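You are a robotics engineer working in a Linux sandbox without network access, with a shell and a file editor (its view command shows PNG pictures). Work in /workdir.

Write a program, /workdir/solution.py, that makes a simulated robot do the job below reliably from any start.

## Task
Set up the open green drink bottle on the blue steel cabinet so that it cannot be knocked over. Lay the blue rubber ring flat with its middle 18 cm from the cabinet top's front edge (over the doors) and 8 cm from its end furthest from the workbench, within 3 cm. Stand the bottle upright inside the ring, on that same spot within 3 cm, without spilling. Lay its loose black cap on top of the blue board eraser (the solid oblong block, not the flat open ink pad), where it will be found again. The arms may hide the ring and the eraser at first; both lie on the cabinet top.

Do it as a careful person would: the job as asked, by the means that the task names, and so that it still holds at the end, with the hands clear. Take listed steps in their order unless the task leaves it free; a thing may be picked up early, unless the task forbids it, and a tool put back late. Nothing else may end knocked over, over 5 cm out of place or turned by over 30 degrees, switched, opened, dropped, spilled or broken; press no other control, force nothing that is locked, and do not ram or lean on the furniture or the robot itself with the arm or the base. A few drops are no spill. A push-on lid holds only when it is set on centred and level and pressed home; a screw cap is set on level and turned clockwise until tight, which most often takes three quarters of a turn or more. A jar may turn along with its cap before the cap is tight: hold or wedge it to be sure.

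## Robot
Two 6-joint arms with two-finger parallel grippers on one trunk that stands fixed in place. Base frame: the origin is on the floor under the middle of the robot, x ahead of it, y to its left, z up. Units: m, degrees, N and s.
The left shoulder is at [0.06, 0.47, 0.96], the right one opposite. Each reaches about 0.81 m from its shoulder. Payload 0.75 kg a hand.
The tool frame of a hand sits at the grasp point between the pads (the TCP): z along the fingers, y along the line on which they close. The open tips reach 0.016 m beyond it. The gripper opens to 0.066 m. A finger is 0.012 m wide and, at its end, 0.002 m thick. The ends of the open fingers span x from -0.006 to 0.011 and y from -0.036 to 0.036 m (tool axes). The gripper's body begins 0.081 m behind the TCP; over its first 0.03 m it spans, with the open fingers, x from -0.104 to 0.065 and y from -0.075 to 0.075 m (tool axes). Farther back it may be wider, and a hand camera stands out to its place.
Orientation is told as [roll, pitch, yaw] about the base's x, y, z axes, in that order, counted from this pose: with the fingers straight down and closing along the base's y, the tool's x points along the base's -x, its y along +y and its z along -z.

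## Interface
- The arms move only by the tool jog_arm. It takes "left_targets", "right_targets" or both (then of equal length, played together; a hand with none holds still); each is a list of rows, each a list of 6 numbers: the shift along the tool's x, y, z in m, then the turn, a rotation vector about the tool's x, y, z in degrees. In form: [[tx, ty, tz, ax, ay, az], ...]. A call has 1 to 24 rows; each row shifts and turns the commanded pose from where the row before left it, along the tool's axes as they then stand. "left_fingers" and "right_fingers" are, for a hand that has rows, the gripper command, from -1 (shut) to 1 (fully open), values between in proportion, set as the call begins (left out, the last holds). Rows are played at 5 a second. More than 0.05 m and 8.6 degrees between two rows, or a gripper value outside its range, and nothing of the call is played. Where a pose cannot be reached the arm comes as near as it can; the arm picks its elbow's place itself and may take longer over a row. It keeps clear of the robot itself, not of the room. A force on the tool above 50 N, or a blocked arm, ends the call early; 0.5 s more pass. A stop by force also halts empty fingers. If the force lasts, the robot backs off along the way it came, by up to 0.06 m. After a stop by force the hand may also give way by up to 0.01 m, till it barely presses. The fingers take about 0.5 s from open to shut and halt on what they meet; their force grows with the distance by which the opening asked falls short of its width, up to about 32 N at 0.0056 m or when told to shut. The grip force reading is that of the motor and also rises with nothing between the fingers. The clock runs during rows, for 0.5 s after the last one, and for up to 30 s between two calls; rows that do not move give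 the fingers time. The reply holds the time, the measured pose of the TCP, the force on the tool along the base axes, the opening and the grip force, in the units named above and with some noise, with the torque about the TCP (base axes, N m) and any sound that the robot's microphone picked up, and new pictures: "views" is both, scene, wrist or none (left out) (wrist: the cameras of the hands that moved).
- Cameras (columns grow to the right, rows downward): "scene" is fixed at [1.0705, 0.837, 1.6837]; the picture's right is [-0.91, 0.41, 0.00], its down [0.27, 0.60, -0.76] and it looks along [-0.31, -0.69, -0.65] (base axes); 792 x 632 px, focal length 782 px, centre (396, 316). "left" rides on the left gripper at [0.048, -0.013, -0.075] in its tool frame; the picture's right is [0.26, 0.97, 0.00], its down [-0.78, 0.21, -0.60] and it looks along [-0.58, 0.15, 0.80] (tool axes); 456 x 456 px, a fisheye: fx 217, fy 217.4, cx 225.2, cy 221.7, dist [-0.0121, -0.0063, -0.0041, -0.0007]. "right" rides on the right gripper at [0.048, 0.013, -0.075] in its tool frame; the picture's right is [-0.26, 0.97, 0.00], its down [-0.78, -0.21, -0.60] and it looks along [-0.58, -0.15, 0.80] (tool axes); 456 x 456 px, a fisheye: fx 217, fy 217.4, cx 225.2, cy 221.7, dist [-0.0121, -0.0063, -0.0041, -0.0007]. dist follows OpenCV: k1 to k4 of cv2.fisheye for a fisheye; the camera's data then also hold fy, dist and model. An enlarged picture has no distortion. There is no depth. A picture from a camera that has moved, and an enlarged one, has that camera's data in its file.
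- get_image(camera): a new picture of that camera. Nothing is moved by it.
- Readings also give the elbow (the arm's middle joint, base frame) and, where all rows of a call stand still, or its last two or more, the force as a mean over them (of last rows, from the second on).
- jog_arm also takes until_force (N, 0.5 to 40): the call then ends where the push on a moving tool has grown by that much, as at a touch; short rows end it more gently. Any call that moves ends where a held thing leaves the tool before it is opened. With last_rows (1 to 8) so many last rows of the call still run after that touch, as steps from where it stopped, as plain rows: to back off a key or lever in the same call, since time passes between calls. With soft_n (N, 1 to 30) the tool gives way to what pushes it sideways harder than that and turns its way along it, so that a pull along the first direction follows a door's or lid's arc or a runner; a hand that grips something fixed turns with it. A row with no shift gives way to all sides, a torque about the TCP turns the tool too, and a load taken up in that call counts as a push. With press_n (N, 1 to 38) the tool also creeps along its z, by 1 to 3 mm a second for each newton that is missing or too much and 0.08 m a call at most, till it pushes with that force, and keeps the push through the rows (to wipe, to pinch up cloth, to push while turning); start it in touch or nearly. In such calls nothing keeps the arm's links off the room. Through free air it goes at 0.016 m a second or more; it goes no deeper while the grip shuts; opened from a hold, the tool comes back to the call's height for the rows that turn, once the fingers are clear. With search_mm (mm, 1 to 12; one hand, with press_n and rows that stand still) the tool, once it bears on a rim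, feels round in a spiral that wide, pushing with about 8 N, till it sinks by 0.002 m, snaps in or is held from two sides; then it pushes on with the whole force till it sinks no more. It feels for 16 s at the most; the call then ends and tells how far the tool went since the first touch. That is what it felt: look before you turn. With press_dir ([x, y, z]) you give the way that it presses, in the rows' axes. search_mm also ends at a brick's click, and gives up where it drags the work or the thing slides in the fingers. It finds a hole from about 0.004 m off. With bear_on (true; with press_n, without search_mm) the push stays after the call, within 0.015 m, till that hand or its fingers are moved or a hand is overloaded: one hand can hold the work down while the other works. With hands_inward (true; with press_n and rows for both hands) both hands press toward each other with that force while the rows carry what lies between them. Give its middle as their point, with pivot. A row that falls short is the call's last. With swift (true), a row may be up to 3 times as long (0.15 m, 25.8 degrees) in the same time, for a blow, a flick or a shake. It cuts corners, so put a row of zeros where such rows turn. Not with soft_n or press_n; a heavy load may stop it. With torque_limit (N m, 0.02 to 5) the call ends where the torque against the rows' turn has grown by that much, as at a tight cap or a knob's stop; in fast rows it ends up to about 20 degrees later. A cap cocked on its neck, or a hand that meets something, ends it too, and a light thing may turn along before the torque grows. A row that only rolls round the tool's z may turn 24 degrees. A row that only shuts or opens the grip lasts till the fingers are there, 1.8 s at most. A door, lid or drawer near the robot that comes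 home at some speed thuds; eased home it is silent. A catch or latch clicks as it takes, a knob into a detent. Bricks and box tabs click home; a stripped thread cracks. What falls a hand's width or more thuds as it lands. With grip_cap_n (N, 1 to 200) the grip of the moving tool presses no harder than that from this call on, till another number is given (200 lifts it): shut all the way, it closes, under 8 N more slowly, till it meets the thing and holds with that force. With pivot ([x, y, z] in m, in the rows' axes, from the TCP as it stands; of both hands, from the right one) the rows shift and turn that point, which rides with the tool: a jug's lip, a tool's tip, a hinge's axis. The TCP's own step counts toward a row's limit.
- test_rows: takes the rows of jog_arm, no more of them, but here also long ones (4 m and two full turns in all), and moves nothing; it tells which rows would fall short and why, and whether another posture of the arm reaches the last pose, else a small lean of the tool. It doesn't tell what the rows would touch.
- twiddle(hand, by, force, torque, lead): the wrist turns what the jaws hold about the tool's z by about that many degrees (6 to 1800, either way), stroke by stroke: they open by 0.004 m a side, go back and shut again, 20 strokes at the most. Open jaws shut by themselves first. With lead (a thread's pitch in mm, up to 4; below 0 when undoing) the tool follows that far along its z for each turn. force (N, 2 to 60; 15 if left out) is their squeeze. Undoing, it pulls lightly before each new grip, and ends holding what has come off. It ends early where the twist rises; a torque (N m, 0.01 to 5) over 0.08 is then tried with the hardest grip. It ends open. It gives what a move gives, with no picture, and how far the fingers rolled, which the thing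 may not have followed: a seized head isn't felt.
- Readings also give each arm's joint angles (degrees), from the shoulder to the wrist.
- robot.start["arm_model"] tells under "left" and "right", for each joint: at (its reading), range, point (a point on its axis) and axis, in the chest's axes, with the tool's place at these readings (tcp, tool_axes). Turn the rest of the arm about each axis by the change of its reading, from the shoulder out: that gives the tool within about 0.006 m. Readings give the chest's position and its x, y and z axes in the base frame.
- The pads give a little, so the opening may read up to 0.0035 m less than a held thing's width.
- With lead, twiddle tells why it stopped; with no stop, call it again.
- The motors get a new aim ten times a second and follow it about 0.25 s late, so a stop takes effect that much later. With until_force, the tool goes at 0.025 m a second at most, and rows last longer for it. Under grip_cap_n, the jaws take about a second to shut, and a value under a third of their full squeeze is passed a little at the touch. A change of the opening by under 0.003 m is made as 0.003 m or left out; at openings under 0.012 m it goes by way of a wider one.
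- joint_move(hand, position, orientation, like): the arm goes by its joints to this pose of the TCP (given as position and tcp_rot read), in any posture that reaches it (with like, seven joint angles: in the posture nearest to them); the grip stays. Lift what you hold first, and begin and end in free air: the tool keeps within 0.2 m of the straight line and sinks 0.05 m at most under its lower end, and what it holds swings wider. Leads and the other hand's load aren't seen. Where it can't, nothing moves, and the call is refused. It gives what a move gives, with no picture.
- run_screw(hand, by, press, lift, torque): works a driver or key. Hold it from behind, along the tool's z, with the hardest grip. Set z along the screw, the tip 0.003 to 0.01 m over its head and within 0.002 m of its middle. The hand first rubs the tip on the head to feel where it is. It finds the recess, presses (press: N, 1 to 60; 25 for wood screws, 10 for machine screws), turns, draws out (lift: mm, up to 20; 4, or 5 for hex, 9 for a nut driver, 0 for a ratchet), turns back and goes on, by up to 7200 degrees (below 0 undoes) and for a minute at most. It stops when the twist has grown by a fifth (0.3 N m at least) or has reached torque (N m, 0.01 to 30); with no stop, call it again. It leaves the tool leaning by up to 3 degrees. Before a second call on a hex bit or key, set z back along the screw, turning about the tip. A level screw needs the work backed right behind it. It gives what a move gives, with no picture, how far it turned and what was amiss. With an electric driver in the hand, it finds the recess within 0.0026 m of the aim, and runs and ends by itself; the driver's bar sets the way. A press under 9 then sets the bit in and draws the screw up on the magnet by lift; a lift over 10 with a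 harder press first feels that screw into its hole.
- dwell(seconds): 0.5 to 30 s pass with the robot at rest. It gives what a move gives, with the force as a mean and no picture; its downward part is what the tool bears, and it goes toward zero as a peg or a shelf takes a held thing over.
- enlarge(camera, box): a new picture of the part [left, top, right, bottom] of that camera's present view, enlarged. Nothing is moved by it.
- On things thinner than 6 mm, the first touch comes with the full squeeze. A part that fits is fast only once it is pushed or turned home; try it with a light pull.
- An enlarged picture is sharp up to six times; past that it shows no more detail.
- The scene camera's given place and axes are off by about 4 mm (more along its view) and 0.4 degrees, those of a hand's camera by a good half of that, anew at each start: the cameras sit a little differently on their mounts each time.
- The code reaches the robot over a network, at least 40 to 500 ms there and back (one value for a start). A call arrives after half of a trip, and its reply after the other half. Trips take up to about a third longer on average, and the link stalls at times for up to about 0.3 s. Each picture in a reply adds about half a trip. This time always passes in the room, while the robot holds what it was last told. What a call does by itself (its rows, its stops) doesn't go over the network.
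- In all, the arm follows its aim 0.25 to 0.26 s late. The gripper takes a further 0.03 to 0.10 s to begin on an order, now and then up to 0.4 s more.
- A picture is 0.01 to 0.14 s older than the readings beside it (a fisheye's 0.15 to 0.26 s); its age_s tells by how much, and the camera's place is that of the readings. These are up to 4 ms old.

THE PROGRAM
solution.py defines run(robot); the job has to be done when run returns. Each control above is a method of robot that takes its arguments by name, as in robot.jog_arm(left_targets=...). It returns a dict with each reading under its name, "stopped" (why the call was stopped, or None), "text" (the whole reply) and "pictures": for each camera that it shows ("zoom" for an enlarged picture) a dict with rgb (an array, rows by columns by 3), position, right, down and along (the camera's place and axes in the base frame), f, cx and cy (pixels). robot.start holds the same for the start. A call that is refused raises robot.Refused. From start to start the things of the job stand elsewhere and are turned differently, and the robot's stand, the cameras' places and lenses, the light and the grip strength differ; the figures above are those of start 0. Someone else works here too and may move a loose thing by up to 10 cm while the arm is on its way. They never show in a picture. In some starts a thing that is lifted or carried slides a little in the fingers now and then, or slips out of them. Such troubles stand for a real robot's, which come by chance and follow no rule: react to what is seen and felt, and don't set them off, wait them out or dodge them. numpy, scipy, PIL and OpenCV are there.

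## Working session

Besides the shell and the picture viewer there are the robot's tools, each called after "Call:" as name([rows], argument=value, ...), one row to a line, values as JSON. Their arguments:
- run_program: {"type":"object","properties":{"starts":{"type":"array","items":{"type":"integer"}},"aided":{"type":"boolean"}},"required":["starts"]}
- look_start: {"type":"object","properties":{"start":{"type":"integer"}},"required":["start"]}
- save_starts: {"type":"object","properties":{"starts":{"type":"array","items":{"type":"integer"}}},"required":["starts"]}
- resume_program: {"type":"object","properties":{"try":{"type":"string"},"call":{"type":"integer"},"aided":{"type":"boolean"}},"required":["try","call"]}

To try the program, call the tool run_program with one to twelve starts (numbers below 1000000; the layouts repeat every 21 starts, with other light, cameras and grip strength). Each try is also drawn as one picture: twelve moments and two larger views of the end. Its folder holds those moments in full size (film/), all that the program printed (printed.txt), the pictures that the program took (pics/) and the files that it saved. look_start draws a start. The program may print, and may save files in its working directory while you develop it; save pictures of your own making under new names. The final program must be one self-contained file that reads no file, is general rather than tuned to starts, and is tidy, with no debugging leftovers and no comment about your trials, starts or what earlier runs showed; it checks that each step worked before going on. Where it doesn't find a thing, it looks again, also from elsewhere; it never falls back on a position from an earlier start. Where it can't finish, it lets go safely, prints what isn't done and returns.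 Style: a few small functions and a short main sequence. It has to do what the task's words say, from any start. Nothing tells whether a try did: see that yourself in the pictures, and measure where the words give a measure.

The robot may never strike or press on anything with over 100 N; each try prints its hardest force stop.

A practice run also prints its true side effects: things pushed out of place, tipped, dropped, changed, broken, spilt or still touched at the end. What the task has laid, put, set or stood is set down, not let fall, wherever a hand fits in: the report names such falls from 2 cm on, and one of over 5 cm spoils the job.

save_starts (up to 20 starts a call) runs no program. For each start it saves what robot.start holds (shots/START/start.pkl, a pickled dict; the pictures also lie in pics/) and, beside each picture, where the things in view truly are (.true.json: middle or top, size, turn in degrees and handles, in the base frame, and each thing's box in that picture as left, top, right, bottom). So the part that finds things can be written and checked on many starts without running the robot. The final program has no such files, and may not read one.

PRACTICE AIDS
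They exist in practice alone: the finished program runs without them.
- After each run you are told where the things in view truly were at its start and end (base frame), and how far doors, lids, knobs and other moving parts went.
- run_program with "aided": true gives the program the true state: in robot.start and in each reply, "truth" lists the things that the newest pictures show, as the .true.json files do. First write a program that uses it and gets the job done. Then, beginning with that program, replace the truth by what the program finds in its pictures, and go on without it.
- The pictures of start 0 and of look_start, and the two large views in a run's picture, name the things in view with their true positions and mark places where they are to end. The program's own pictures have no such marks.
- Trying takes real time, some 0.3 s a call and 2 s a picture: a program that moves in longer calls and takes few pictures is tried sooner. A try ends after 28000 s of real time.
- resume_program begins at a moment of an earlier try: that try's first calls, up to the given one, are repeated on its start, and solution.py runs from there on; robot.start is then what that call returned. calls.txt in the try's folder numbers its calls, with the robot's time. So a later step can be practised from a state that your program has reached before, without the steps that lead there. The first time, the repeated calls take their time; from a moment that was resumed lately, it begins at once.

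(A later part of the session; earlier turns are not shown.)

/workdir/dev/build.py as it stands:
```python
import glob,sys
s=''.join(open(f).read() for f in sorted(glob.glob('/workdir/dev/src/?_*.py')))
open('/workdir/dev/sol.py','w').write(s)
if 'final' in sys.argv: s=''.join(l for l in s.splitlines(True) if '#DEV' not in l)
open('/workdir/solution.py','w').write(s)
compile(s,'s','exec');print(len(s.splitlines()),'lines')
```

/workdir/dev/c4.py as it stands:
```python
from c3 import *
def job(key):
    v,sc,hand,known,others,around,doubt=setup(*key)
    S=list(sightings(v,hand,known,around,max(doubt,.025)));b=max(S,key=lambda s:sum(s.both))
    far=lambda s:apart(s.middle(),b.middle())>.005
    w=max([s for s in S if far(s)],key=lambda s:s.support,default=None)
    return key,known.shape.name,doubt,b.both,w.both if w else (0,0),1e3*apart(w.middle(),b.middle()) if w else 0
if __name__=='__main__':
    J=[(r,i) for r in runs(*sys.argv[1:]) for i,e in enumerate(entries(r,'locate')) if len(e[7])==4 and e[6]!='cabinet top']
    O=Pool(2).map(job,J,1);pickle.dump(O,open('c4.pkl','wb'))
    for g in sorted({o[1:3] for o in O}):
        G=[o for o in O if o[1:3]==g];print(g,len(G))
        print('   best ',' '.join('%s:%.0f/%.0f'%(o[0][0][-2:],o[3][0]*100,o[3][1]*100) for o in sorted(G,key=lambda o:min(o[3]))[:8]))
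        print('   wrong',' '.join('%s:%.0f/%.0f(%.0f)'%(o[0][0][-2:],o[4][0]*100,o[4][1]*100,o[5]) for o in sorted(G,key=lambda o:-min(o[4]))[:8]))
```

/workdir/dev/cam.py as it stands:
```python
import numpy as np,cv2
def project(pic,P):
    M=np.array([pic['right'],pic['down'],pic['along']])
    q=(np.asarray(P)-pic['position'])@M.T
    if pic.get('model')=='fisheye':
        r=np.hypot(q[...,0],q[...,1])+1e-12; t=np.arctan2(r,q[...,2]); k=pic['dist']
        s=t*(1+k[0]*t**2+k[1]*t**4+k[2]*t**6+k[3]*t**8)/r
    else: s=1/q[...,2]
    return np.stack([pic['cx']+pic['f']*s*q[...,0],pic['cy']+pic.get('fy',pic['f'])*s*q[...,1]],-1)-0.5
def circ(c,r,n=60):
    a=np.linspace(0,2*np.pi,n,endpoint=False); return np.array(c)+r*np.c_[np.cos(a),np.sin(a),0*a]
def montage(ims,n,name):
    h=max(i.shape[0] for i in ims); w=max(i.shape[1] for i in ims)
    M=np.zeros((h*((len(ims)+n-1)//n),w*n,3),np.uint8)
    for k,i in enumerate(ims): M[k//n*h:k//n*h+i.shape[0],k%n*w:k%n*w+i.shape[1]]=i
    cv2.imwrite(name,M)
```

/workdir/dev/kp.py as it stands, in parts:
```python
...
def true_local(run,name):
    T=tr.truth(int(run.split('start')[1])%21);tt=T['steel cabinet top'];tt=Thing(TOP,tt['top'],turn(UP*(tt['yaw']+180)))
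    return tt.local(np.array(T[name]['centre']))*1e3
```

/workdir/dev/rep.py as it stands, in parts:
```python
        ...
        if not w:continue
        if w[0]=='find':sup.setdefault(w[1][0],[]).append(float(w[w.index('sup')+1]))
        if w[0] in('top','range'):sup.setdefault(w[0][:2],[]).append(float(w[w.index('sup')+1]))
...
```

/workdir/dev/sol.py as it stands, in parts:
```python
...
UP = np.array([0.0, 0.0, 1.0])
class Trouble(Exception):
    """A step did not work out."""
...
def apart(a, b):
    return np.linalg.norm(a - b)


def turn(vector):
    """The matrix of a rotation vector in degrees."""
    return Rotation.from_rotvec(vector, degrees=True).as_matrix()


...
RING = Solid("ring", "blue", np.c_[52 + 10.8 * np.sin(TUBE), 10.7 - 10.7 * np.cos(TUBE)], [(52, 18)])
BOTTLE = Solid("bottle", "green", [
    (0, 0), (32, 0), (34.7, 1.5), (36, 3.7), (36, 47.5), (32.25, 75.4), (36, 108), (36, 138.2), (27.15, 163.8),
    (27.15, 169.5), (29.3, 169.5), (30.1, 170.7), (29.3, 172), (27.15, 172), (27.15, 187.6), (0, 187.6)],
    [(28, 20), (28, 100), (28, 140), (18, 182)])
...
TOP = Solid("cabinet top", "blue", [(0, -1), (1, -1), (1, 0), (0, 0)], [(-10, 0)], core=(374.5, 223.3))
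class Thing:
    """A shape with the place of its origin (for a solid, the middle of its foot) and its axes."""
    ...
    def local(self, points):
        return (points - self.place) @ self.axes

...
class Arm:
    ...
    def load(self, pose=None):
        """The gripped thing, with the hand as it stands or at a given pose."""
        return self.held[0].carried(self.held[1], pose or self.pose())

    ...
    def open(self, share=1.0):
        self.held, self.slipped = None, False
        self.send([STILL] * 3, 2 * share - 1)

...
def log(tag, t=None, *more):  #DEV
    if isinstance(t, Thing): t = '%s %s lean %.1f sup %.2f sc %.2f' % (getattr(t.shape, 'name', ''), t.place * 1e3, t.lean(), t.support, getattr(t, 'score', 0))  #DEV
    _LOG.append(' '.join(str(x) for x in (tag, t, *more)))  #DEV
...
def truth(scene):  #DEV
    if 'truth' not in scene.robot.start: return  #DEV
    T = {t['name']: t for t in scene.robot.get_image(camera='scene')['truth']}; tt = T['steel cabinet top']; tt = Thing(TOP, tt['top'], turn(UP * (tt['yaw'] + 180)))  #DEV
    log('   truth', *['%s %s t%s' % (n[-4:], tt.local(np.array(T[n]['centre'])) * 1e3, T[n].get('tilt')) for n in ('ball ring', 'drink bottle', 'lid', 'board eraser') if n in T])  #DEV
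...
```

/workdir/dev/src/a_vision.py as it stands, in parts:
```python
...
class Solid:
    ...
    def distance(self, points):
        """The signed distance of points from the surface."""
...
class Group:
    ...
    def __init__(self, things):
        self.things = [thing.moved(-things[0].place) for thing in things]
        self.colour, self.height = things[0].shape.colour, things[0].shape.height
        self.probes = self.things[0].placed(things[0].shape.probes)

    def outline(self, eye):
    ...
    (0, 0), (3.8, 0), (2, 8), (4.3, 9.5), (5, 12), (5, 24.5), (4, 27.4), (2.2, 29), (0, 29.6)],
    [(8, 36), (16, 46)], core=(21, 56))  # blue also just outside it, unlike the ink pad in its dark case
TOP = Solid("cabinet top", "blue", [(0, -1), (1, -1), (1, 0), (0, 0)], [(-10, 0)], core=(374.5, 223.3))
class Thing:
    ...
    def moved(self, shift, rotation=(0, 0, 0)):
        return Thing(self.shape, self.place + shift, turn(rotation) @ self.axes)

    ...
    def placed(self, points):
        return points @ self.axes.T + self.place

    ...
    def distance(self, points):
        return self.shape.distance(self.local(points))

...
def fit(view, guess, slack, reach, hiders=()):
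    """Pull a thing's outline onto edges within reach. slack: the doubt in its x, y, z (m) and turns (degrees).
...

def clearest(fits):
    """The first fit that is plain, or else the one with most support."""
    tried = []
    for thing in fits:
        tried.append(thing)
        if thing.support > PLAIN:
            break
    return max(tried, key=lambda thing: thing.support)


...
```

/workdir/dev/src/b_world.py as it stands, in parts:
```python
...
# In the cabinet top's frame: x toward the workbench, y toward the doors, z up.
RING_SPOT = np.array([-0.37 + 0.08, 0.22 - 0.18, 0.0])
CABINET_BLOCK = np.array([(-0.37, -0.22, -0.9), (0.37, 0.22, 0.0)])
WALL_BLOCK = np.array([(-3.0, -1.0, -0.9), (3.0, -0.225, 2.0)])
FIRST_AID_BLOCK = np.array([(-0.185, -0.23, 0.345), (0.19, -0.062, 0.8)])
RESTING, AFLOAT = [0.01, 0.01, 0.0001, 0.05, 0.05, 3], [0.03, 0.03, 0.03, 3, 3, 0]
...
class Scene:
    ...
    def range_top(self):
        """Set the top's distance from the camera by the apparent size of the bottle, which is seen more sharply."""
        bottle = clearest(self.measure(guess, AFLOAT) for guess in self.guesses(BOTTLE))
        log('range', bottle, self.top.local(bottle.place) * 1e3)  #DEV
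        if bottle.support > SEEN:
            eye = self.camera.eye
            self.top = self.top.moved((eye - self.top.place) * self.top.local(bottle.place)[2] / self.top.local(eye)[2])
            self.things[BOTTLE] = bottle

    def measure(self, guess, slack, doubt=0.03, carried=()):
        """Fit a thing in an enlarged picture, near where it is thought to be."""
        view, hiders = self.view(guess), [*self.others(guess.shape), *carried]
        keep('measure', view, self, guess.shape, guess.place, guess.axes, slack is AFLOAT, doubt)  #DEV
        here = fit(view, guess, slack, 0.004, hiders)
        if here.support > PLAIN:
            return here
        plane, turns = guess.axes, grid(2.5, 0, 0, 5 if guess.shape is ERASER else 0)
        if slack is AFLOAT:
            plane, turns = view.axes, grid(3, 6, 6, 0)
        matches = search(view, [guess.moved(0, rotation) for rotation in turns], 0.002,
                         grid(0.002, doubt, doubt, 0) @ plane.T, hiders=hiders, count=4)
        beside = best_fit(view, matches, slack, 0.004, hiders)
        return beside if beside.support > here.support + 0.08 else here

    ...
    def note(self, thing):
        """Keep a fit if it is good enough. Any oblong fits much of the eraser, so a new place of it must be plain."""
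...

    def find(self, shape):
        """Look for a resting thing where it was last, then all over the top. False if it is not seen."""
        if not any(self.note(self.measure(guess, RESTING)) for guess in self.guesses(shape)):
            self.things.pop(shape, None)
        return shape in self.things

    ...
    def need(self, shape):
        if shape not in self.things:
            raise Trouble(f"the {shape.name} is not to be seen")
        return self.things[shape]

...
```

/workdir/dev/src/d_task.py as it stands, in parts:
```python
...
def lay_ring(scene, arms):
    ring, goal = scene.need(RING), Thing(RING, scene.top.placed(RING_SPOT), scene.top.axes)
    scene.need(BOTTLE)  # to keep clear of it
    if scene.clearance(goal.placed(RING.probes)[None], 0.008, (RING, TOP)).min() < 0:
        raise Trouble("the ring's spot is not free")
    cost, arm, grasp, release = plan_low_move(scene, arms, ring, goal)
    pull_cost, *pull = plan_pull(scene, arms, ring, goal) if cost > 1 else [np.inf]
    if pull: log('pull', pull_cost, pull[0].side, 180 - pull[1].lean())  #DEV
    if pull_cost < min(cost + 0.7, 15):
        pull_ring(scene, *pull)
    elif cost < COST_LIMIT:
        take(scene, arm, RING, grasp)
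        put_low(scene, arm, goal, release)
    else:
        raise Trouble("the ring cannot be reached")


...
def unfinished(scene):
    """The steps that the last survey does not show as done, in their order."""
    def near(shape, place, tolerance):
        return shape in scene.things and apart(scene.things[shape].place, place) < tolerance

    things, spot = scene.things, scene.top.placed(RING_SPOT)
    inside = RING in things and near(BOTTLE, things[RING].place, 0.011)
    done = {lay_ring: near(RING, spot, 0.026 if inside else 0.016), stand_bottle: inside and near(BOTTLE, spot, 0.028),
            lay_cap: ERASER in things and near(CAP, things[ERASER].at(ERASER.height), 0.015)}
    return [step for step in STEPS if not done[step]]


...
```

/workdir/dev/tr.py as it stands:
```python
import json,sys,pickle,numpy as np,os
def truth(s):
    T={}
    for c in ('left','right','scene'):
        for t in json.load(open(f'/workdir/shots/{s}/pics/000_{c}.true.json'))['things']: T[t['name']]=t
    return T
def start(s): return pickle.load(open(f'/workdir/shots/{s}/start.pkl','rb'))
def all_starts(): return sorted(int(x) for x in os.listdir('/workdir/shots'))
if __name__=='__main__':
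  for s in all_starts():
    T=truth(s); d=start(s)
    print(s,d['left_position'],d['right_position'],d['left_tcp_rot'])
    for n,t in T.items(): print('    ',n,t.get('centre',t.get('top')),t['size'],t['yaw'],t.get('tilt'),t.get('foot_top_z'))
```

View /workdir/runs/019_start46/film.png

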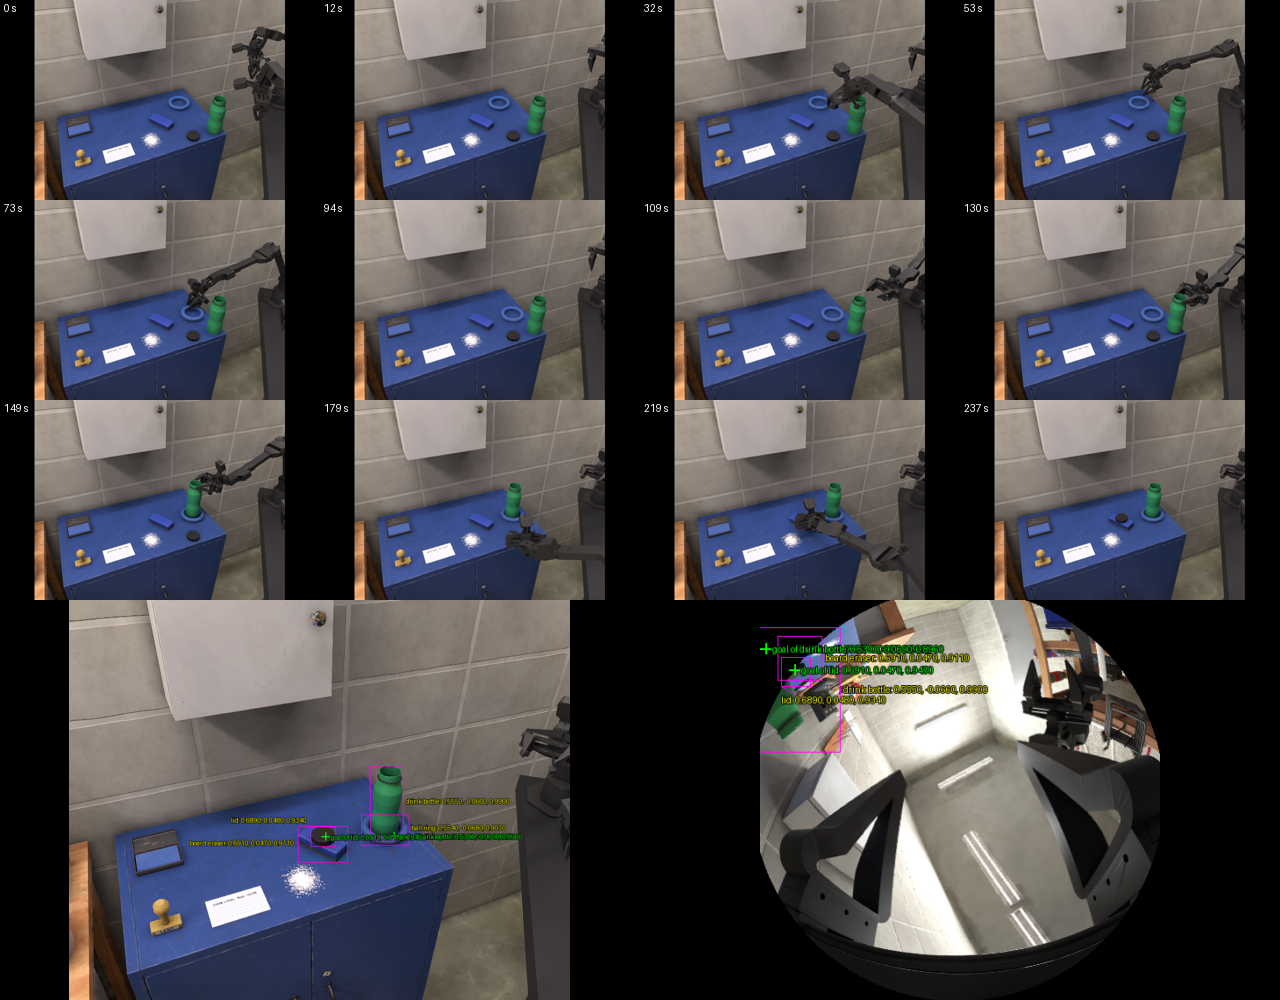

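```bash
cd /workdir/dev && python3 - <<'EOF'
import cv2,tr,json
from cam import montage
ims=[]
for r in ('019_start46','019_start55','018_start42','018_start44'):
    im=cv2.imread(f'/workdir/runs/{r}/film.png')[600:,:640]
    import numpy as np
    g=(im[...,1]>180)&(im[...,0]<70)&(im[...,2]<70);y=int(np.median(np.nonzero(g)[0]))
    ims.append(cv2.resize(im[y-25:y+25,260:640],None,fx=4,fy=4,interpolation=cv2.INTER_CUBIC))
montage(ims,1,'a.png')
print(tr.truth(46)['steel cabinet top']);print(json.load(open('/workdir/shots/46/pics/000_scene.true.json')).keys())
EOF
ls /workdir /workdir/start0 /workdir/start0/pics
```

```text
{'name': 'steel cabinet top', 'top': [0.796, 0.093, 0.896], 'size': [0.74, 0.44], 'yaw': -139.0}
dict_keys(['time_s', 'things'])
/workdir:
dev
pics
runs
shots
solution.py
start0

/workdir/start0:
pics

/workdir/start0/pics:
000_left.json
000_left.png
000_right.json
000_right.png
000_scene.json
000_scene.png
```

View /workdir/dev/a.png

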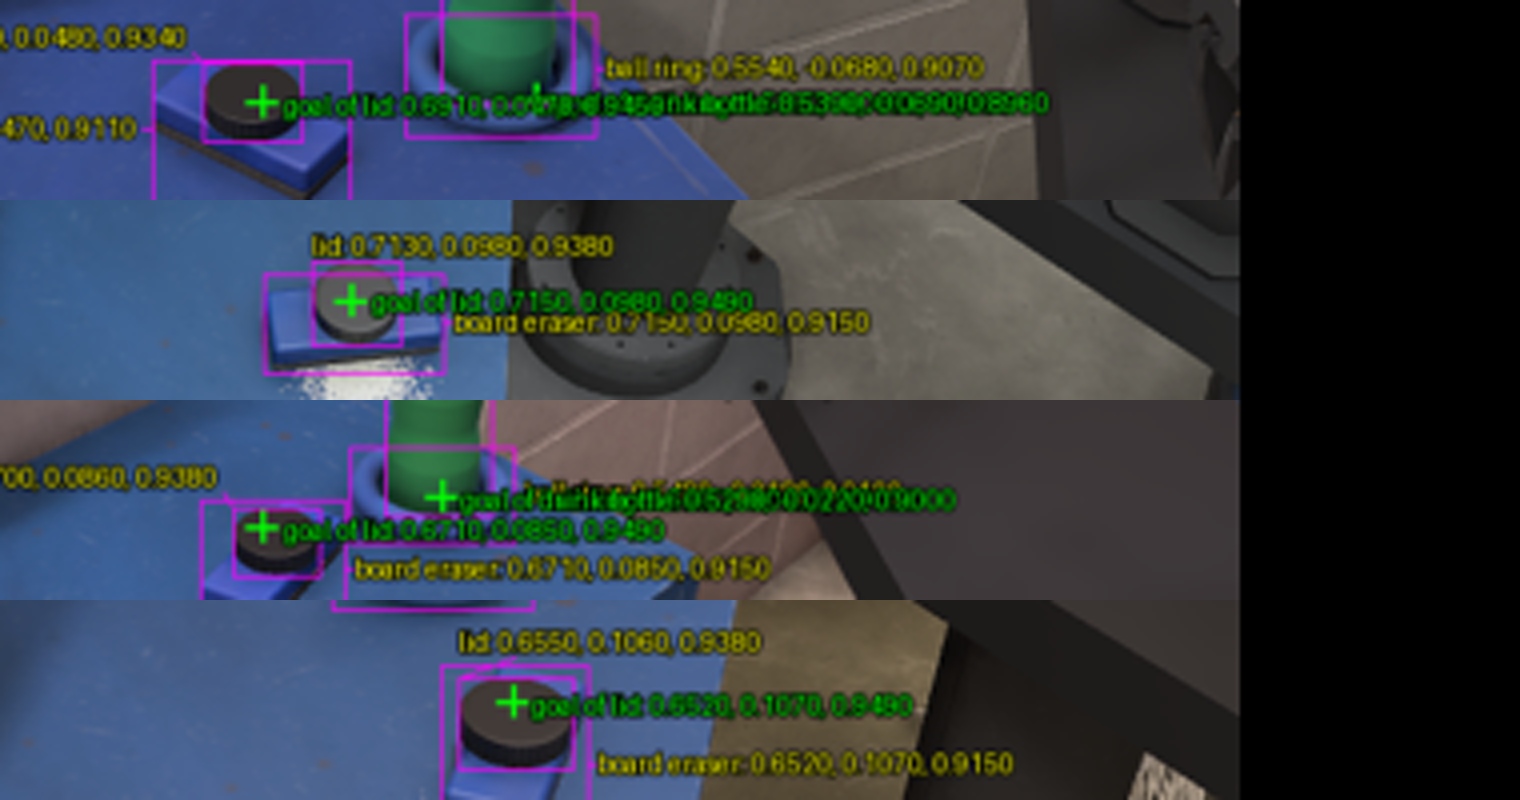

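Call:
look_start(start=46)

```text
time_s: 0.0
left_position: [0.2789, 0.0827, 1.0956]
left_tcp_rot: [0.7, 0.3, 0.0]
left_force: [-0.4, -0.5, -0.6]
left_moment: [0.02, 0.02, 0.03]
left_finger_gap: 0.0661
left_grip_force: 0.0
left_joint angles: [60.5, 19.5, 0.0, 56.6, 0.0, 104.7, 60.5]
left_elbow: [0.1367, 0.334, 1.2231]
right_position: [0.3038, -0.1824, 1.1363]
right_tcp_rot: [-0.6, 0.4, 0.0]
right_force: [0.2, -0.5, 0.3]
right_moment: [-0.01, -0.03, 0.0]
right_finger_gap: 0.0661
right_grip_force: 0.1
right_joint angles: [49.7, 6.2, 0.0, 67.5, 0.0, 107.0, 49.6]
right_elbow: [0.1189, -0.3999, 1.252]
chest position: [-0.0001, 0.0001, 0.9599]
chest axes: [[1.0, -0.0005, 0.0], [0.0005, 1.0, 0.0], [0.0, 0.0, 1.0]]
pictures: runs/020_start46/pics/000_scene.png, runs/020_start46/pics/000_right.png, runs/020_start46/pics/000_left.png
```

View /workdir/runs/020_start46/pics/000_scene.png

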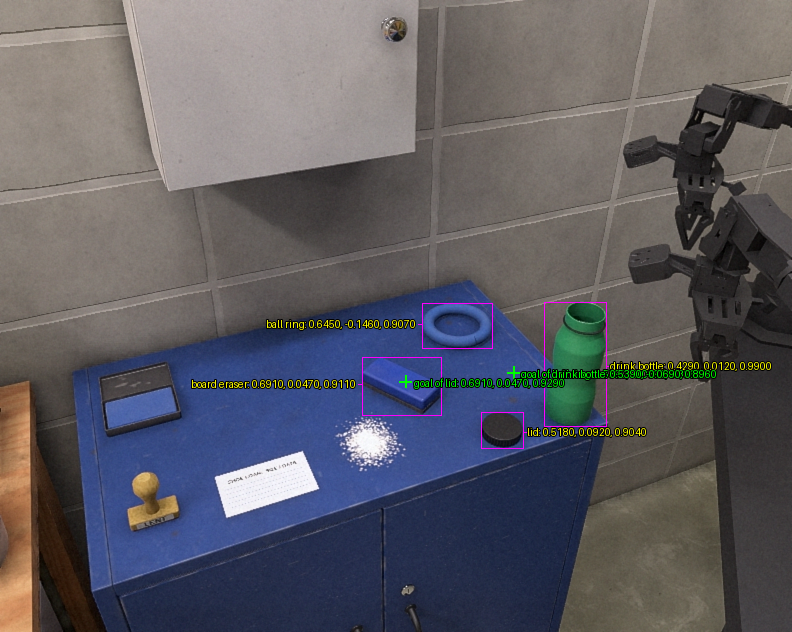

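```bash
cd /workdir/dev && python3 - <<'EOF'
from kp import *
for s,g in ((46,(.539,-.069,.896)),(42,(.529,-.022,.9))):
    tt=tr.truth(s)['steel cabinet top'];tt=Thing(TOP,tt['top'],turn(UP*(tt['yaw']+180)));print(s,tt.local(np.array(g))*1e3,'cap',tt.local(np.array(tr.truth(s)['lid']['centre']))*1e3)
print(np.mean([true_local('start%d'%s,'lid') for s in range(20)],0))
EOF
```

```text
46 [-300.2   46.3    0. ] cap [-210.5  181.6    8. ]
42 [-299.3   48.5    0. ] cap [-208.3  183.1    8. ]
[-210.1  181.9    7.9]
```

```bash
cd /workdir/dev && python3 - <<'EOF'
import glob,re,numpy as np
np.set_printoptions(precision=1,suppress=True)
def nums(s): return np.array(re.findall(r'-?\d+\.?\d*(?:e[-+]\d+)?',s),float)
E=[]
for d in sorted(glob.glob('/workdir/runs/01[6-9]_start*')):
    L=open(d+'/log.txt').read().splitlines()
    T=[nums(re.sub(r' t\d+','',l)) for l in L if l.startswith('   truth')];T=[t.reshape(4,3) for t in T if len(t)==12][-1]
    f=nums([l for l in L if l.startswith('find ring')][-1].split('[')[-1])
    E.append(np.r_[T[0,:2]-[-290,40],T[0,:2]-f[:2],T[1,:2]-T[0,:2]])
E=np.array(E);print('ring-target, true-seen, bottle-ring');print(E.mean(0),E.std(0),np.abs(E).max(0))
EOF
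```

```text
ring-target, true-seen, bottle-ring
[ 3.1 -0.7  1.3  0.8  1.2  0.1] [2.1 3.3 0.7 1.5 1.2 1. ] [ 7.2 10.5  2.9  3.3  3.6  2.2]
```

```bash
cd /workdir/dev && python3 - <<'EOF'
p='src/b_world.py';s=open(p).read()
s=s.replace('''RING_SPOT = np.array([-0.37 + 0.08, 0.22 - 0.18, 0.0])
CABINET_BLOCK = np.array([(-0.37, -0.22, -0.9), (0.37, 0.22, 0.0)])
''','''CABINET_BLOCK = np.array([(-0.376, -0.225, -0.9), (0.376, 0.225, 0.0)])
RING_SPOT = np.array([CABINET_BLOCK[0, 0] + 0.08, CABINET_BLOCK[1, 1] - 0.18, 0.0])
''')
open(p,'w').write(s)
p='src/d_task.py';s=open(p).read()
s=s.replace('''    scene.need(BOTTLE)  # to keep clear of it
''','''    if apart(scene.need(BOTTLE).place, ring.place) < RING.radius:
        raise Trouble("the ring cannot be moved with the bottle in it")
''')
s=s.replace("near(RING, spot, 0.026 if inside else 0.016), stand_bottle: inside and near(BOTTLE, spot, 0.028)","near(RING, spot, 0.022 if inside else 0.013), stand_bottle: inside and near(BOTTLE, spot, 0.022)")
open(p,'w').write(s)
EOF
python3 build.py; python3 snaps.py 019_start66 14 15 16 17 18 19
```

```text
1141 lines
```

View /workdir/dev/a.png

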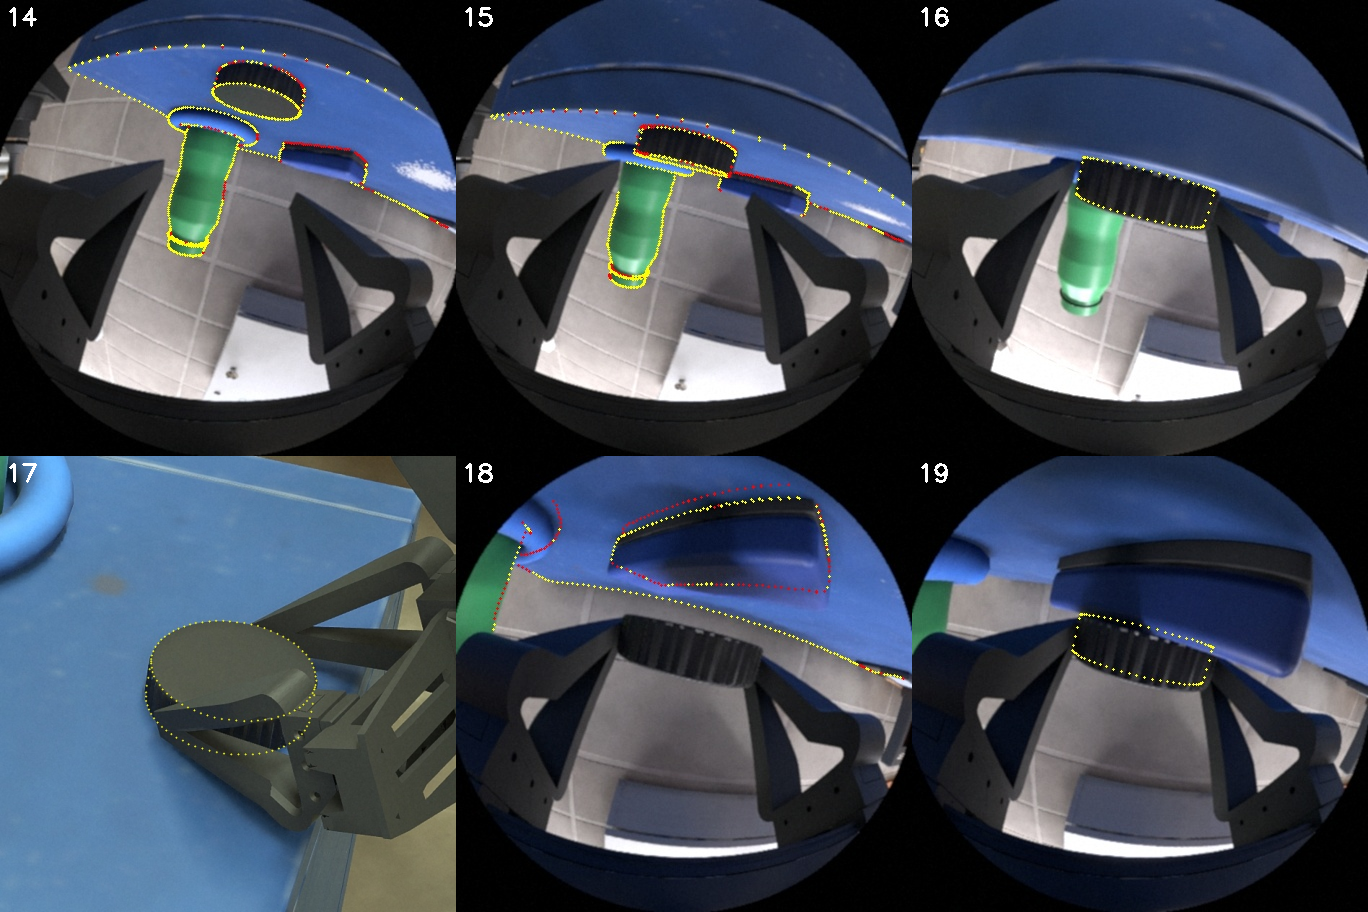

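```bash
cd /workdir/dev && python3 - <<'EOF'
p='src/a_vision.py';s=open(p).read()
s=s.replace("[(8, 36), (16, 46)], core=(21, 56))","[(-4, 20), (8, 36), (16, 46)], core=(21, 56))")
s=s.replace('''        self.colour, self.height = things[0].shape.colour, things[0].shape.height
        self.probes = self.things[0].placed(things[0].shape.probes)
''','''        first = things[0].shape
        self.colour, self.height = first.colour, first.height
        self.probes = self.things[0].placed(first.probes[first.distance(first.probes) < 0.001])
''')
open(p,'w').write(s)
EOF
python3 build.py; python3 h4.py eraser 0; python3 h4.py eraser 0 H 2>&1 | tail -1; sed -i "s/and e\[6\]!='cabinet top'/and e[6] in sys.argv[1]/; s/sys.argv\[1:\]/sys.argv[2:]/" c4.py; python3 c4.py eraser 016 018 019; python3 c4.py cap,ring 019
```

```text
1142 lines
eraser 0 median 1.55 34:r0,1.31 31:r0,1.33 36:r0,1.40 4:r0,1.45 17:r0,1.47 7:r0,1.47 13:r0,1.49
TypeError: locate() takes 4 positional arguments but 5 were given
('eraser', 0.015) 30
   best  21:85/83 54:88/83 42:84/91 33:86/85 66:89/86 27:88/87 22:87/94 55:92/88
   wrong 35:81/86(20) 26:80/83(8) 46:83/78(6) 46:75/80(15) 37:73/81(19) 42:72/77(15) 25:71/70(19) 27:76/68(22)
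('cap', 0.012) 6
   best  55:84/79 66:83/85 46:87/83 50:85/88 54:88/87 57:90/95
   wrong 50:86/81(7) 66:58/53(14) 55:53/82(6) 46:51/49(13) 57:41/25(24) 54:32/18(31)
('cap', 0.04) 6
   best  54:77/92 55:79/95 57:79/97 66:89/90 46:93/89 50:90/92
   wrong 54:47/75(12) 57:46/45(10) 50:56/41(5) 46:64/31(19) 66:40/18(39) 55:21/7(68)
('ring', 0.012) 7
   best  50:79/84 57:85/90 66:89/94 57:94/92 46:94/93 55:97/93 54:96/97
   wrong 46:68/58(6) 55:65/51(14) 57:49/53(6) 54:70/48(15) 50:59/43(5) 57:46/23(16) 66:0/0(0)
('ring', 0.04) 8
   best  57:62/9 50:78/76 66:93/83 57:89/86 57:92/87 54:91/91 55:93/91 46:93/91
   wrong 57:60/47(6) 54:67/43(26) 55:41/48(27) 46:46/39(32) 57:42/37(32) 66:67/32(41) 50:62/24(23) 57:46/17(47)
```

```bash
cd /workdir/dev && python3 - <<'EOF'
p='src/a_vision.py';s=open(p).read()
i=s.index('def clearest(')
s=s[:i]+'''def clearest(fits):
    return max(fits, key=lambda thing: thing.support)


def best_fit(view, guesses, slack, reach, hiders=()):
    return clearest(fit(view, guess, slack, reach, hiders) for guess in guesses)
'''
open(p,'w').write(s)
p='src/b_world.py';s=open(p).read()
i,j=s.index("        bottle = clearest(self.measure(guess, AFLOAT)"),s.index("    def measure(")
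s=s[:i]+'''        if self.find(BOTTLE, AFLOAT):
            foot, eye = self.top.local(np.array([self.things[BOTTLE].place, self.camera.eye]))[:, 2]
            self.top = self.top.moved((self.camera.eye - self.top.place) * foot / eye)

'''+s[j:]
s=s.replace("def find(self, shape):","def find(self, shape, slack=RESTING):").replace("self.note(self.measure(guess, RESTING))","self.note(self.measure(guess, slack))").replace("Look for a resting thing where","Look for a thing where")
open(p,'w').write(s)
EOF
python3 build.py
```

```text
1133 lines
```

Call:
run_program(starts=[47,48,49,51,52,53,56,59,60,61,63,64], aided=true)

```text
start 47: the program ran to its end; ended at 271 s after 142 calls; force stops 0; side effects: none; picture: runs/021_start47/film.png
truly, at the start (base frame, m): ball ring middle [0.623, -0.053, 0.913], turned -118.0 degrees; steel cabinet top top [0.719, 0.231, 0.902], turned -129.0 degrees; drink bottle middle [0.368, 0.087, 0.996], turned -80.0 degrees; lid middle [0.446, 0.18, 0.91], turned 141.0 degrees; board eraser middle [0.632, 0.172, 0.917], turned -91.0 degrees
truly, at the end (base frame, m): ball ring middle [0.498, 0.03, 0.913], turned -84.0 degrees; steel cabinet top top [0.719, 0.231, 0.902], turned -129.0 degrees; drink bottle middle [0.498, 0.031, 0.996], turned -93.0 degrees; lid middle [0.633, 0.171, 0.94], turned 151.0 degrees; board eraser middle [0.632, 0.172, 0.917], turned -90.0 degrees
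Done.

start 48: the program ran to its end; ended at 368 s after 205 calls; force stops 0; side effects: none; picture: runs/021_start48/film.png
truly, at the start (base frame, m): ball ring middle [0.662, -0.118, 0.919], turned 52.0 degrees; steel cabinet top top [0.793, 0.16, 0.908], turned -134.0 degrees; drink bottle middle [0.45, 0.081, 1.002], turned 139.0 degrees; lid middle [0.517, 0.135, 0.916], turned 136.0 degrees; board eraser middle [0.725, 0.157, 0.923], turned -11.0 degrees
truly, at the end (base frame, m): ball ring middle [0.558, -0.018, 0.919], turned 58.0 degrees; steel cabinet top top [0.793, 0.16, 0.908], turned -134.0 degrees; drink bottle middle [0.559, -0.017, 1.002], turned 127.0 degrees; lid middle [0.727, 0.159, 0.946], turned 129.0 degrees; board eraser middle [0.728, 0.156, 0.923], turned -11.0 degrees
Trouble: the right arm was stopped: stopped in row 11 (right hand): the held thing left the tool; the commanded pose is now the measured one
Trouble: the right arm was stopped: stopped in row 9 (right hand): the held thing left the tool; the commanded pose is now the measured one
Done.

start 49: the program ran to its end; ended at 332 s after 165 calls; force stops 0; side effects: none; picture: runs/021_start49/film.png
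truly, at the start (base frame, m): ball ring middle [0.628, -0.092, 0.911], turned -131.0 degrees; steel cabinet top top [0.813, 0.154, 0.9], turned -139.0 degrees; drink bottle middle [0.456, 0.085, 0.994], turned 117.0 degrees; lid middle [0.535, 0.154, 0.908], turned 131.0 degrees; board eraser middle [0.682, 0.088, 0.915], turned 97.0 degrees
truly, at the end (base frame, m): ball ring middle [0.563, -0.004, 0.911], turned -89.0 degrees; steel cabinet top top [0.813, 0.154, 0.9], turned -139.0 degrees; drink bottle middle [0.564, -0.003, 0.994], turned 104.0 degrees; lid middle [0.684, 0.084, 0.938], turned 143.0 degrees; board eraser middle [0.683, 0.088, 0.915], turned 97.0 degrees
Trouble: the ring is no longer where it was
Done.

start 51: the program ran to its end; ended at 402 s after 199 calls; force stops 0; side effects: none; picture: runs/021_start51/film.png
truly, at the start (base frame, m): ball ring middle [0.662, -0.117, 0.907], turned -130.0 degrees; steel cabinet top top [0.797, 0.186, 0.896], turned -131.0 degrees; drink bottle middle [0.46, 0.07, 0.99], turned 109.0 degrees; lid middle [0.522, 0.145, 0.904], turned 139.0 degrees; board eraser middle [0.68, 0.093, 0.911], turned 106.0 degrees
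truly, at the end (base frame, m): ball ring middle [0.576, -0.013, 0.907], turned -92.0 degrees; steel cabinet top top [0.797, 0.186, 0.896], turned -131.0 degrees; drink bottle middle [0.577, -0.01, 0.99], turned 97.0 degrees; lid middle [0.68, 0.092, 0.934], turned 153.0 degrees; board eraser middle [0.68, 0.092, 0.911], turned 106.0 degrees
Trouble: the ring is no longer where it was
Done.

start 52: the program ran to its end; ended at 222 s after 144 calls; force stops 0; side effects: none; picture: runs/021_start52/film.png
truly, at the start (base frame, m): ball ring middle [0.647, -0.157, 0.909], turned 37.0 degrees; steel cabinet top top [0.753, 0.067, 0.899], turned -141.0 degrees; drink bottle middle [0.396, 0.008, 0.993], turned 121.0 degrees; lid middle [0.476, 0.077, 0.907], turned 129.0 degrees; board eraser middle [0.61, 0.02, 0.914], turned 10.0 degrees
truly, at the end (base frame, m): ball ring middle [0.493, -0.078, 0.909], turned 75.0 degrees; steel cabinet top top [0.753, 0.067, 0.899], turned -141.0 degrees; drink bottle middle [0.494, -0.076, 0.993], turned 108.0 degrees; lid middle [0.613, 0.019, 0.937], turned 118.0 degrees; board eraser middle [0.611, 0.018, 0.914], turned 10.0 degrees
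Done.

start 53: the program ran to its end; ended at 228 s after 149 calls; force stops 0; side effects: none; picture: runs/021_start53/film.png
truly, at the start (base frame, m): ball ring middle [0.602, -0.056, 0.902], turned 138.0 degrees; steel cabinet top top [0.738, 0.226, 0.891], turned -132.0 degrees; drink bottle middle [0.388, 0.1, 0.985], turned 82.0 degrees; lid middle [0.462, 0.192, 0.899], turned 138.0 degrees; board eraser middle [0.636, 0.18, 0.906], turned 175.0 degrees
truly, at the end (base frame, m): ball ring middle [0.511, 0.037, 0.902], turned 163.0 degrees; steel cabinet top top [0.738, 0.226, 0.891], turned -132.0 degrees; drink bottle middle [0.511, 0.036, 0.985], turned 70.0 degrees; lid middle [0.639, 0.179, 0.929], turned 146.0 degrees; board eraser middle [0.635, 0.18, 0.906], turned 175.0 degrees
Done.

start 56: the program ran to its end; ended at 273 s after 149 calls; force stops 0; side effects: none; picture: runs/021_start56/film.png
truly, at the start (base frame, m): ball ring middle [0.66, -0.113, 0.918], turned 137.0 degrees; steel cabinet top top [0.801, 0.166, 0.908], turned -133.0 degrees; drink bottle middle [0.48, 0.056, 1.002], turned 138.0 degrees; lid middle [0.524, 0.137, 0.916], turned 137.0 degrees; board eraser middle [0.697, 0.136, 0.923], turned -101.0 degrees
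truly, at the end (base frame, m): ball ring middle [0.573, -0.014, 0.918], turned 153.0 degrees; steel cabinet top top [0.801, 0.166, 0.908], turned -133.0 degrees; drink bottle middle [0.573, -0.012, 1.002], turned 128.0 degrees; lid middle [0.699, 0.133, 0.946], turned 155.0 degrees; board eraser middle [0.699, 0.135, 0.923], turned -101.0 degrees
Done.

start 59: the program ran to its end; ended at 248 s after 151 calls; force stops 0; side effects: none; picture: runs/021_start59/film.png
truly, at the start (base frame, m): ball ring middle [0.628, -0.063, 0.914], turned 134.0 degrees; steel cabinet top top [0.792, 0.19, 0.903], turned -136.0 degrees; drink bottle middle [0.425, 0.088, 0.997], turned -45.0 degrees; lid middle [0.514, 0.176, 0.911], turned 134.0 degrees; board eraser middle [0.646, 0.202, 0.918], turned 160.0 degrees
truly, at the end (base frame, m): ball ring middle [0.549, 0.022, 0.914], turned 142.0 degrees; steel cabinet top top [0.792, 0.19, 0.903], turned -136.0 degrees; drink bottle middle [0.55, 0.023, 0.997], turned -57.0 degrees; lid middle [0.649, 0.201, 0.941], turned 142.0 degrees; board eraser middle [0.646, 0.202, 0.918], turned 160.0 degrees
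Done.

start 60: the program ran to its end; ended at 239 s after 146 calls; force stops 0; side effects: none; picture: runs/021_start60/film.png
truly, at the start (base frame, m): ball ring middle [0.577, -0.127, 0.917], turned -42.0 degrees; steel cabinet top top [0.741, 0.16, 0.906], turned -134.0 degrees; drink bottle middle [0.411, 0.064, 1.0], turned 48.0 degrees; lid middle [0.464, 0.136, 0.914], turned 136.0 degrees; board eraser middle [0.622, 0.124, 0.921], turned 148.0 degrees
truly, at the end (base frame, m): ball ring middle [0.509, -0.015, 0.917], turned -24.0 degrees; steel cabinet top top [0.741, 0.16, 0.906], turned -134.0 degrees; drink bottle middle [0.509, -0.015, 1.0], turned 31.0 degrees; lid middle [0.625, 0.123, 0.944], turned 144.0 degrees; board eraser middle [0.624, 0.123, 0.921], turned 148.0 degrees
Done.

start 61: the program ran to its end; ended at 476 s after 244 calls; force stops 0; side effects: none; picture: runs/021_start61/film.png
truly, at the start (base frame, m): ball ring middle [0.676, -0.084, 0.917], turned -44.0 degrees; steel cabinet top top [0.791, 0.208, 0.906], turned -130.0 degrees; drink bottle middle [0.442, 0.054, 1.0], turned -18.0 degrees; lid middle [0.517, 0.162, 0.914], turned 140.0 degrees; board eraser middle [0.721, 0.155, 0.921], turned -35.0 degrees
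truly, at the end (base frame, m): ball ring middle [0.564, 0.01, 0.917], turned 1.0 degrees; steel cabinet top top [0.791, 0.208, 0.906], turned -130.0 degrees; drink bottle middle [0.568, 0.011, 1.0], turned -31.0 degrees; lid middle [0.722, 0.154, 0.944], turned 164.0 degrees; board eraser middle [0.723, 0.154, 0.921], turned -35.0 degrees
truly, parts that move: right steel cabinet door turns from 0 (shut) to 105 (open) degrees: 0 at the start, 0 to 0 on the way, 0 at the end
Trouble: the ring is no longer where it was
Trouble: the bottle has slid in the fingers
Done.

start 63: the program ran to its end; ended at 269 s after 147 calls; force stops 0; side effects: none; picture: runs/021_start63/film.png
truly, at the start (base frame, m): ball ring middle [0.627, -0.137, 0.91], turned 139.0 degrees; steel cabinet top top [0.778, 0.151, 0.9], turned -136.0 degrees; drink bottle middle [0.414, 0.055, 0.994], turned -119.0 degrees; lid middle [0.501, 0.138, 0.908], turned 134.0 degrees; board eraser middle [0.671, 0.085, 0.915], turned -31.0 degrees
truly, at the end (base frame, m): ball ring middle [0.535, -0.023, 0.91], turned 173.0 degrees; steel cabinet top top [0.778, 0.151, 0.9], turned -136.0 degrees; drink bottle middle [0.536, -0.019, 0.994], turned -131.0 degrees; lid middle [0.674, 0.082, 0.938], turned 124.0 degrees; board eraser middle [0.673, 0.084, 0.915], turned -31.0 degrees
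Done.

start 64: the program ran to its end; ended at 231 s after 150 calls; force stops 0; side effects: none; picture: runs/021_start64/film.png
truly, at the start (base frame, m): ball ring middle [0.652, -0.019, 0.905], turned 142.0 degrees; steel cabinet top top [0.768, 0.271, 0.894], turned -128.0 degrees; drink bottle middle [0.428, 0.119, 0.988], turned 119.0 degrees; lid middle [0.495, 0.218, 0.902], turned 142.0 degrees; board eraser middle [0.691, 0.183, 0.909], turned -45.0 degrees
truly, at the end (base frame, m): ball ring middle [0.551, 0.07, 0.905], turned 161.0 degrees; steel cabinet top top [0.768, 0.271, 0.894], turned -128.0 degrees; drink bottle middle [0.55, 0.074, 0.988], turned 106.0 degrees; lid middle [0.696, 0.181, 0.932], turned 137.0 degrees; board eraser middle [0.693, 0.182, 0.909], turned -45.0 degrees
Done.
```

```bash
cd /workdir/dev && sed -i "s/\[-290,40\]/[-300,47]/; s/if w\[0\]=='find':/if w[0]=='find' and float(w[w.index('sup')+1])>.5:/" rep.py && python3 rep.py 021
```

```text
47 | B87 C90 E92 G87 R86 T99 b92 c94 e98 h88 m98 r96 to96 | plan r0.02 l0.00 | worst 0.00 | sh 26 tw 4.7 | lean 0.8 | err r5 b6 c1 e0 | slid -2 | tr 0
48 | B88 C88 E85 G73 R93 T99 b95 c94 e98 h89 m95 r94 to95 | plan r0.01 r0.00 r0.00 l0.23 | worst 0.11 | sh 42 tw 4.7 | lean 2.4 | err r9 b10 c3 e3 | slid -2 | tr 2
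49 | B85 C90 E98 G55 R26 T99 b90 c95 e99 h82 m96 r96 to96 | plan r0.00 r0.21 l0.28 | worst 0.94 | sh 28 tw 3.7 | lean 1.8 | err r8 b9 c4 e1 | slid -3 | tr 1
51 | B87 C92 E93 G43 R28 T89 b85 c94 e99 h81 m90 r90 to85 | plan r0.01 r3.07 r0.43 l0.14 | worst 0.22 | sh 21 tw 4.8 | lean 1.0 | err r12 b12 c0 e1 | slid -1 | tr 1
52 | B89 C87 E90 G84 R84 T99 b91 c94 e100 h79 m89 r90 to98 | plan r0.04 l0.03 | worst 0.02 | sh 28 tw 5.0 | lean 0.9 | err r8 b10 c2 e2 | slid -0 | tr 0
53 | B88 C91 E97 G84 R90 T98 b88 c94 e99 h87 m93 r95 to94 | plan r0.01 l0.00 | worst 0.02 | sh 27 tw 3.6 | lean 1.2 | err r9 b9 c4 e1 | slid -1 | tr 0
56 | B86 C86 E99 G83 R89 T98 b93 c92 e100 h88 m91 r89 to97 | plan r0.01 l0.08 | worst 0.56 | sh 23 tw 2.9 | lean 0.8 | err r13 b14 c2 e2 | slid -2 | tr 0
59 | B85 C85 E90 G84 R93 T97 b92 c92 e96 h89 m97 r94 to97 | plan r0.00 l0.00 | worst 0.01 | sh 16 tw 6.8 | lean 0.7 | err r9 b10 c3 e0 | slid -0 | tr 0
60 | B84 C91 E79 G77 R90 T97 b95 c91 e99 h86 m97 r99 to96 | plan r0.01 l0.00 | worst 0.19 | sh 14 tw 4.7 | lean 0.9 | err r13 b13 c1 e2 | slid -6 | tr 0
61 | B87 C84 E85 G56 R49 T98 b87 c93 e98 h80 m96 r90 to96 | plan r0.03 r5.72 r0.47 l0.23 | worst 0.37 | sh 22 tw 7.0 | lean 1.6 | err r2 b6 c1 e2 | slid -12 | tr 2
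63 | B89 C87 E85 G80 R86 T97 b86 c91 e100 h79 m96 r84 to94 | plan r0.02 l0.10 | worst 0.05 | sh 10 tw 1.4 | lean 1.0 | err r5 b8 c2 e2 | slid -3 | tr 0
64 | B86 C90 E98 G79 R93 T98 b92 c94 e99 h87 m99 r96 to95 | plan r0.18 l0.01 | worst 0.06 | sh 12 tw 4.0 | lean 2.7 | err r8 b11 c3 e2 | slid -10 | tr 0
```

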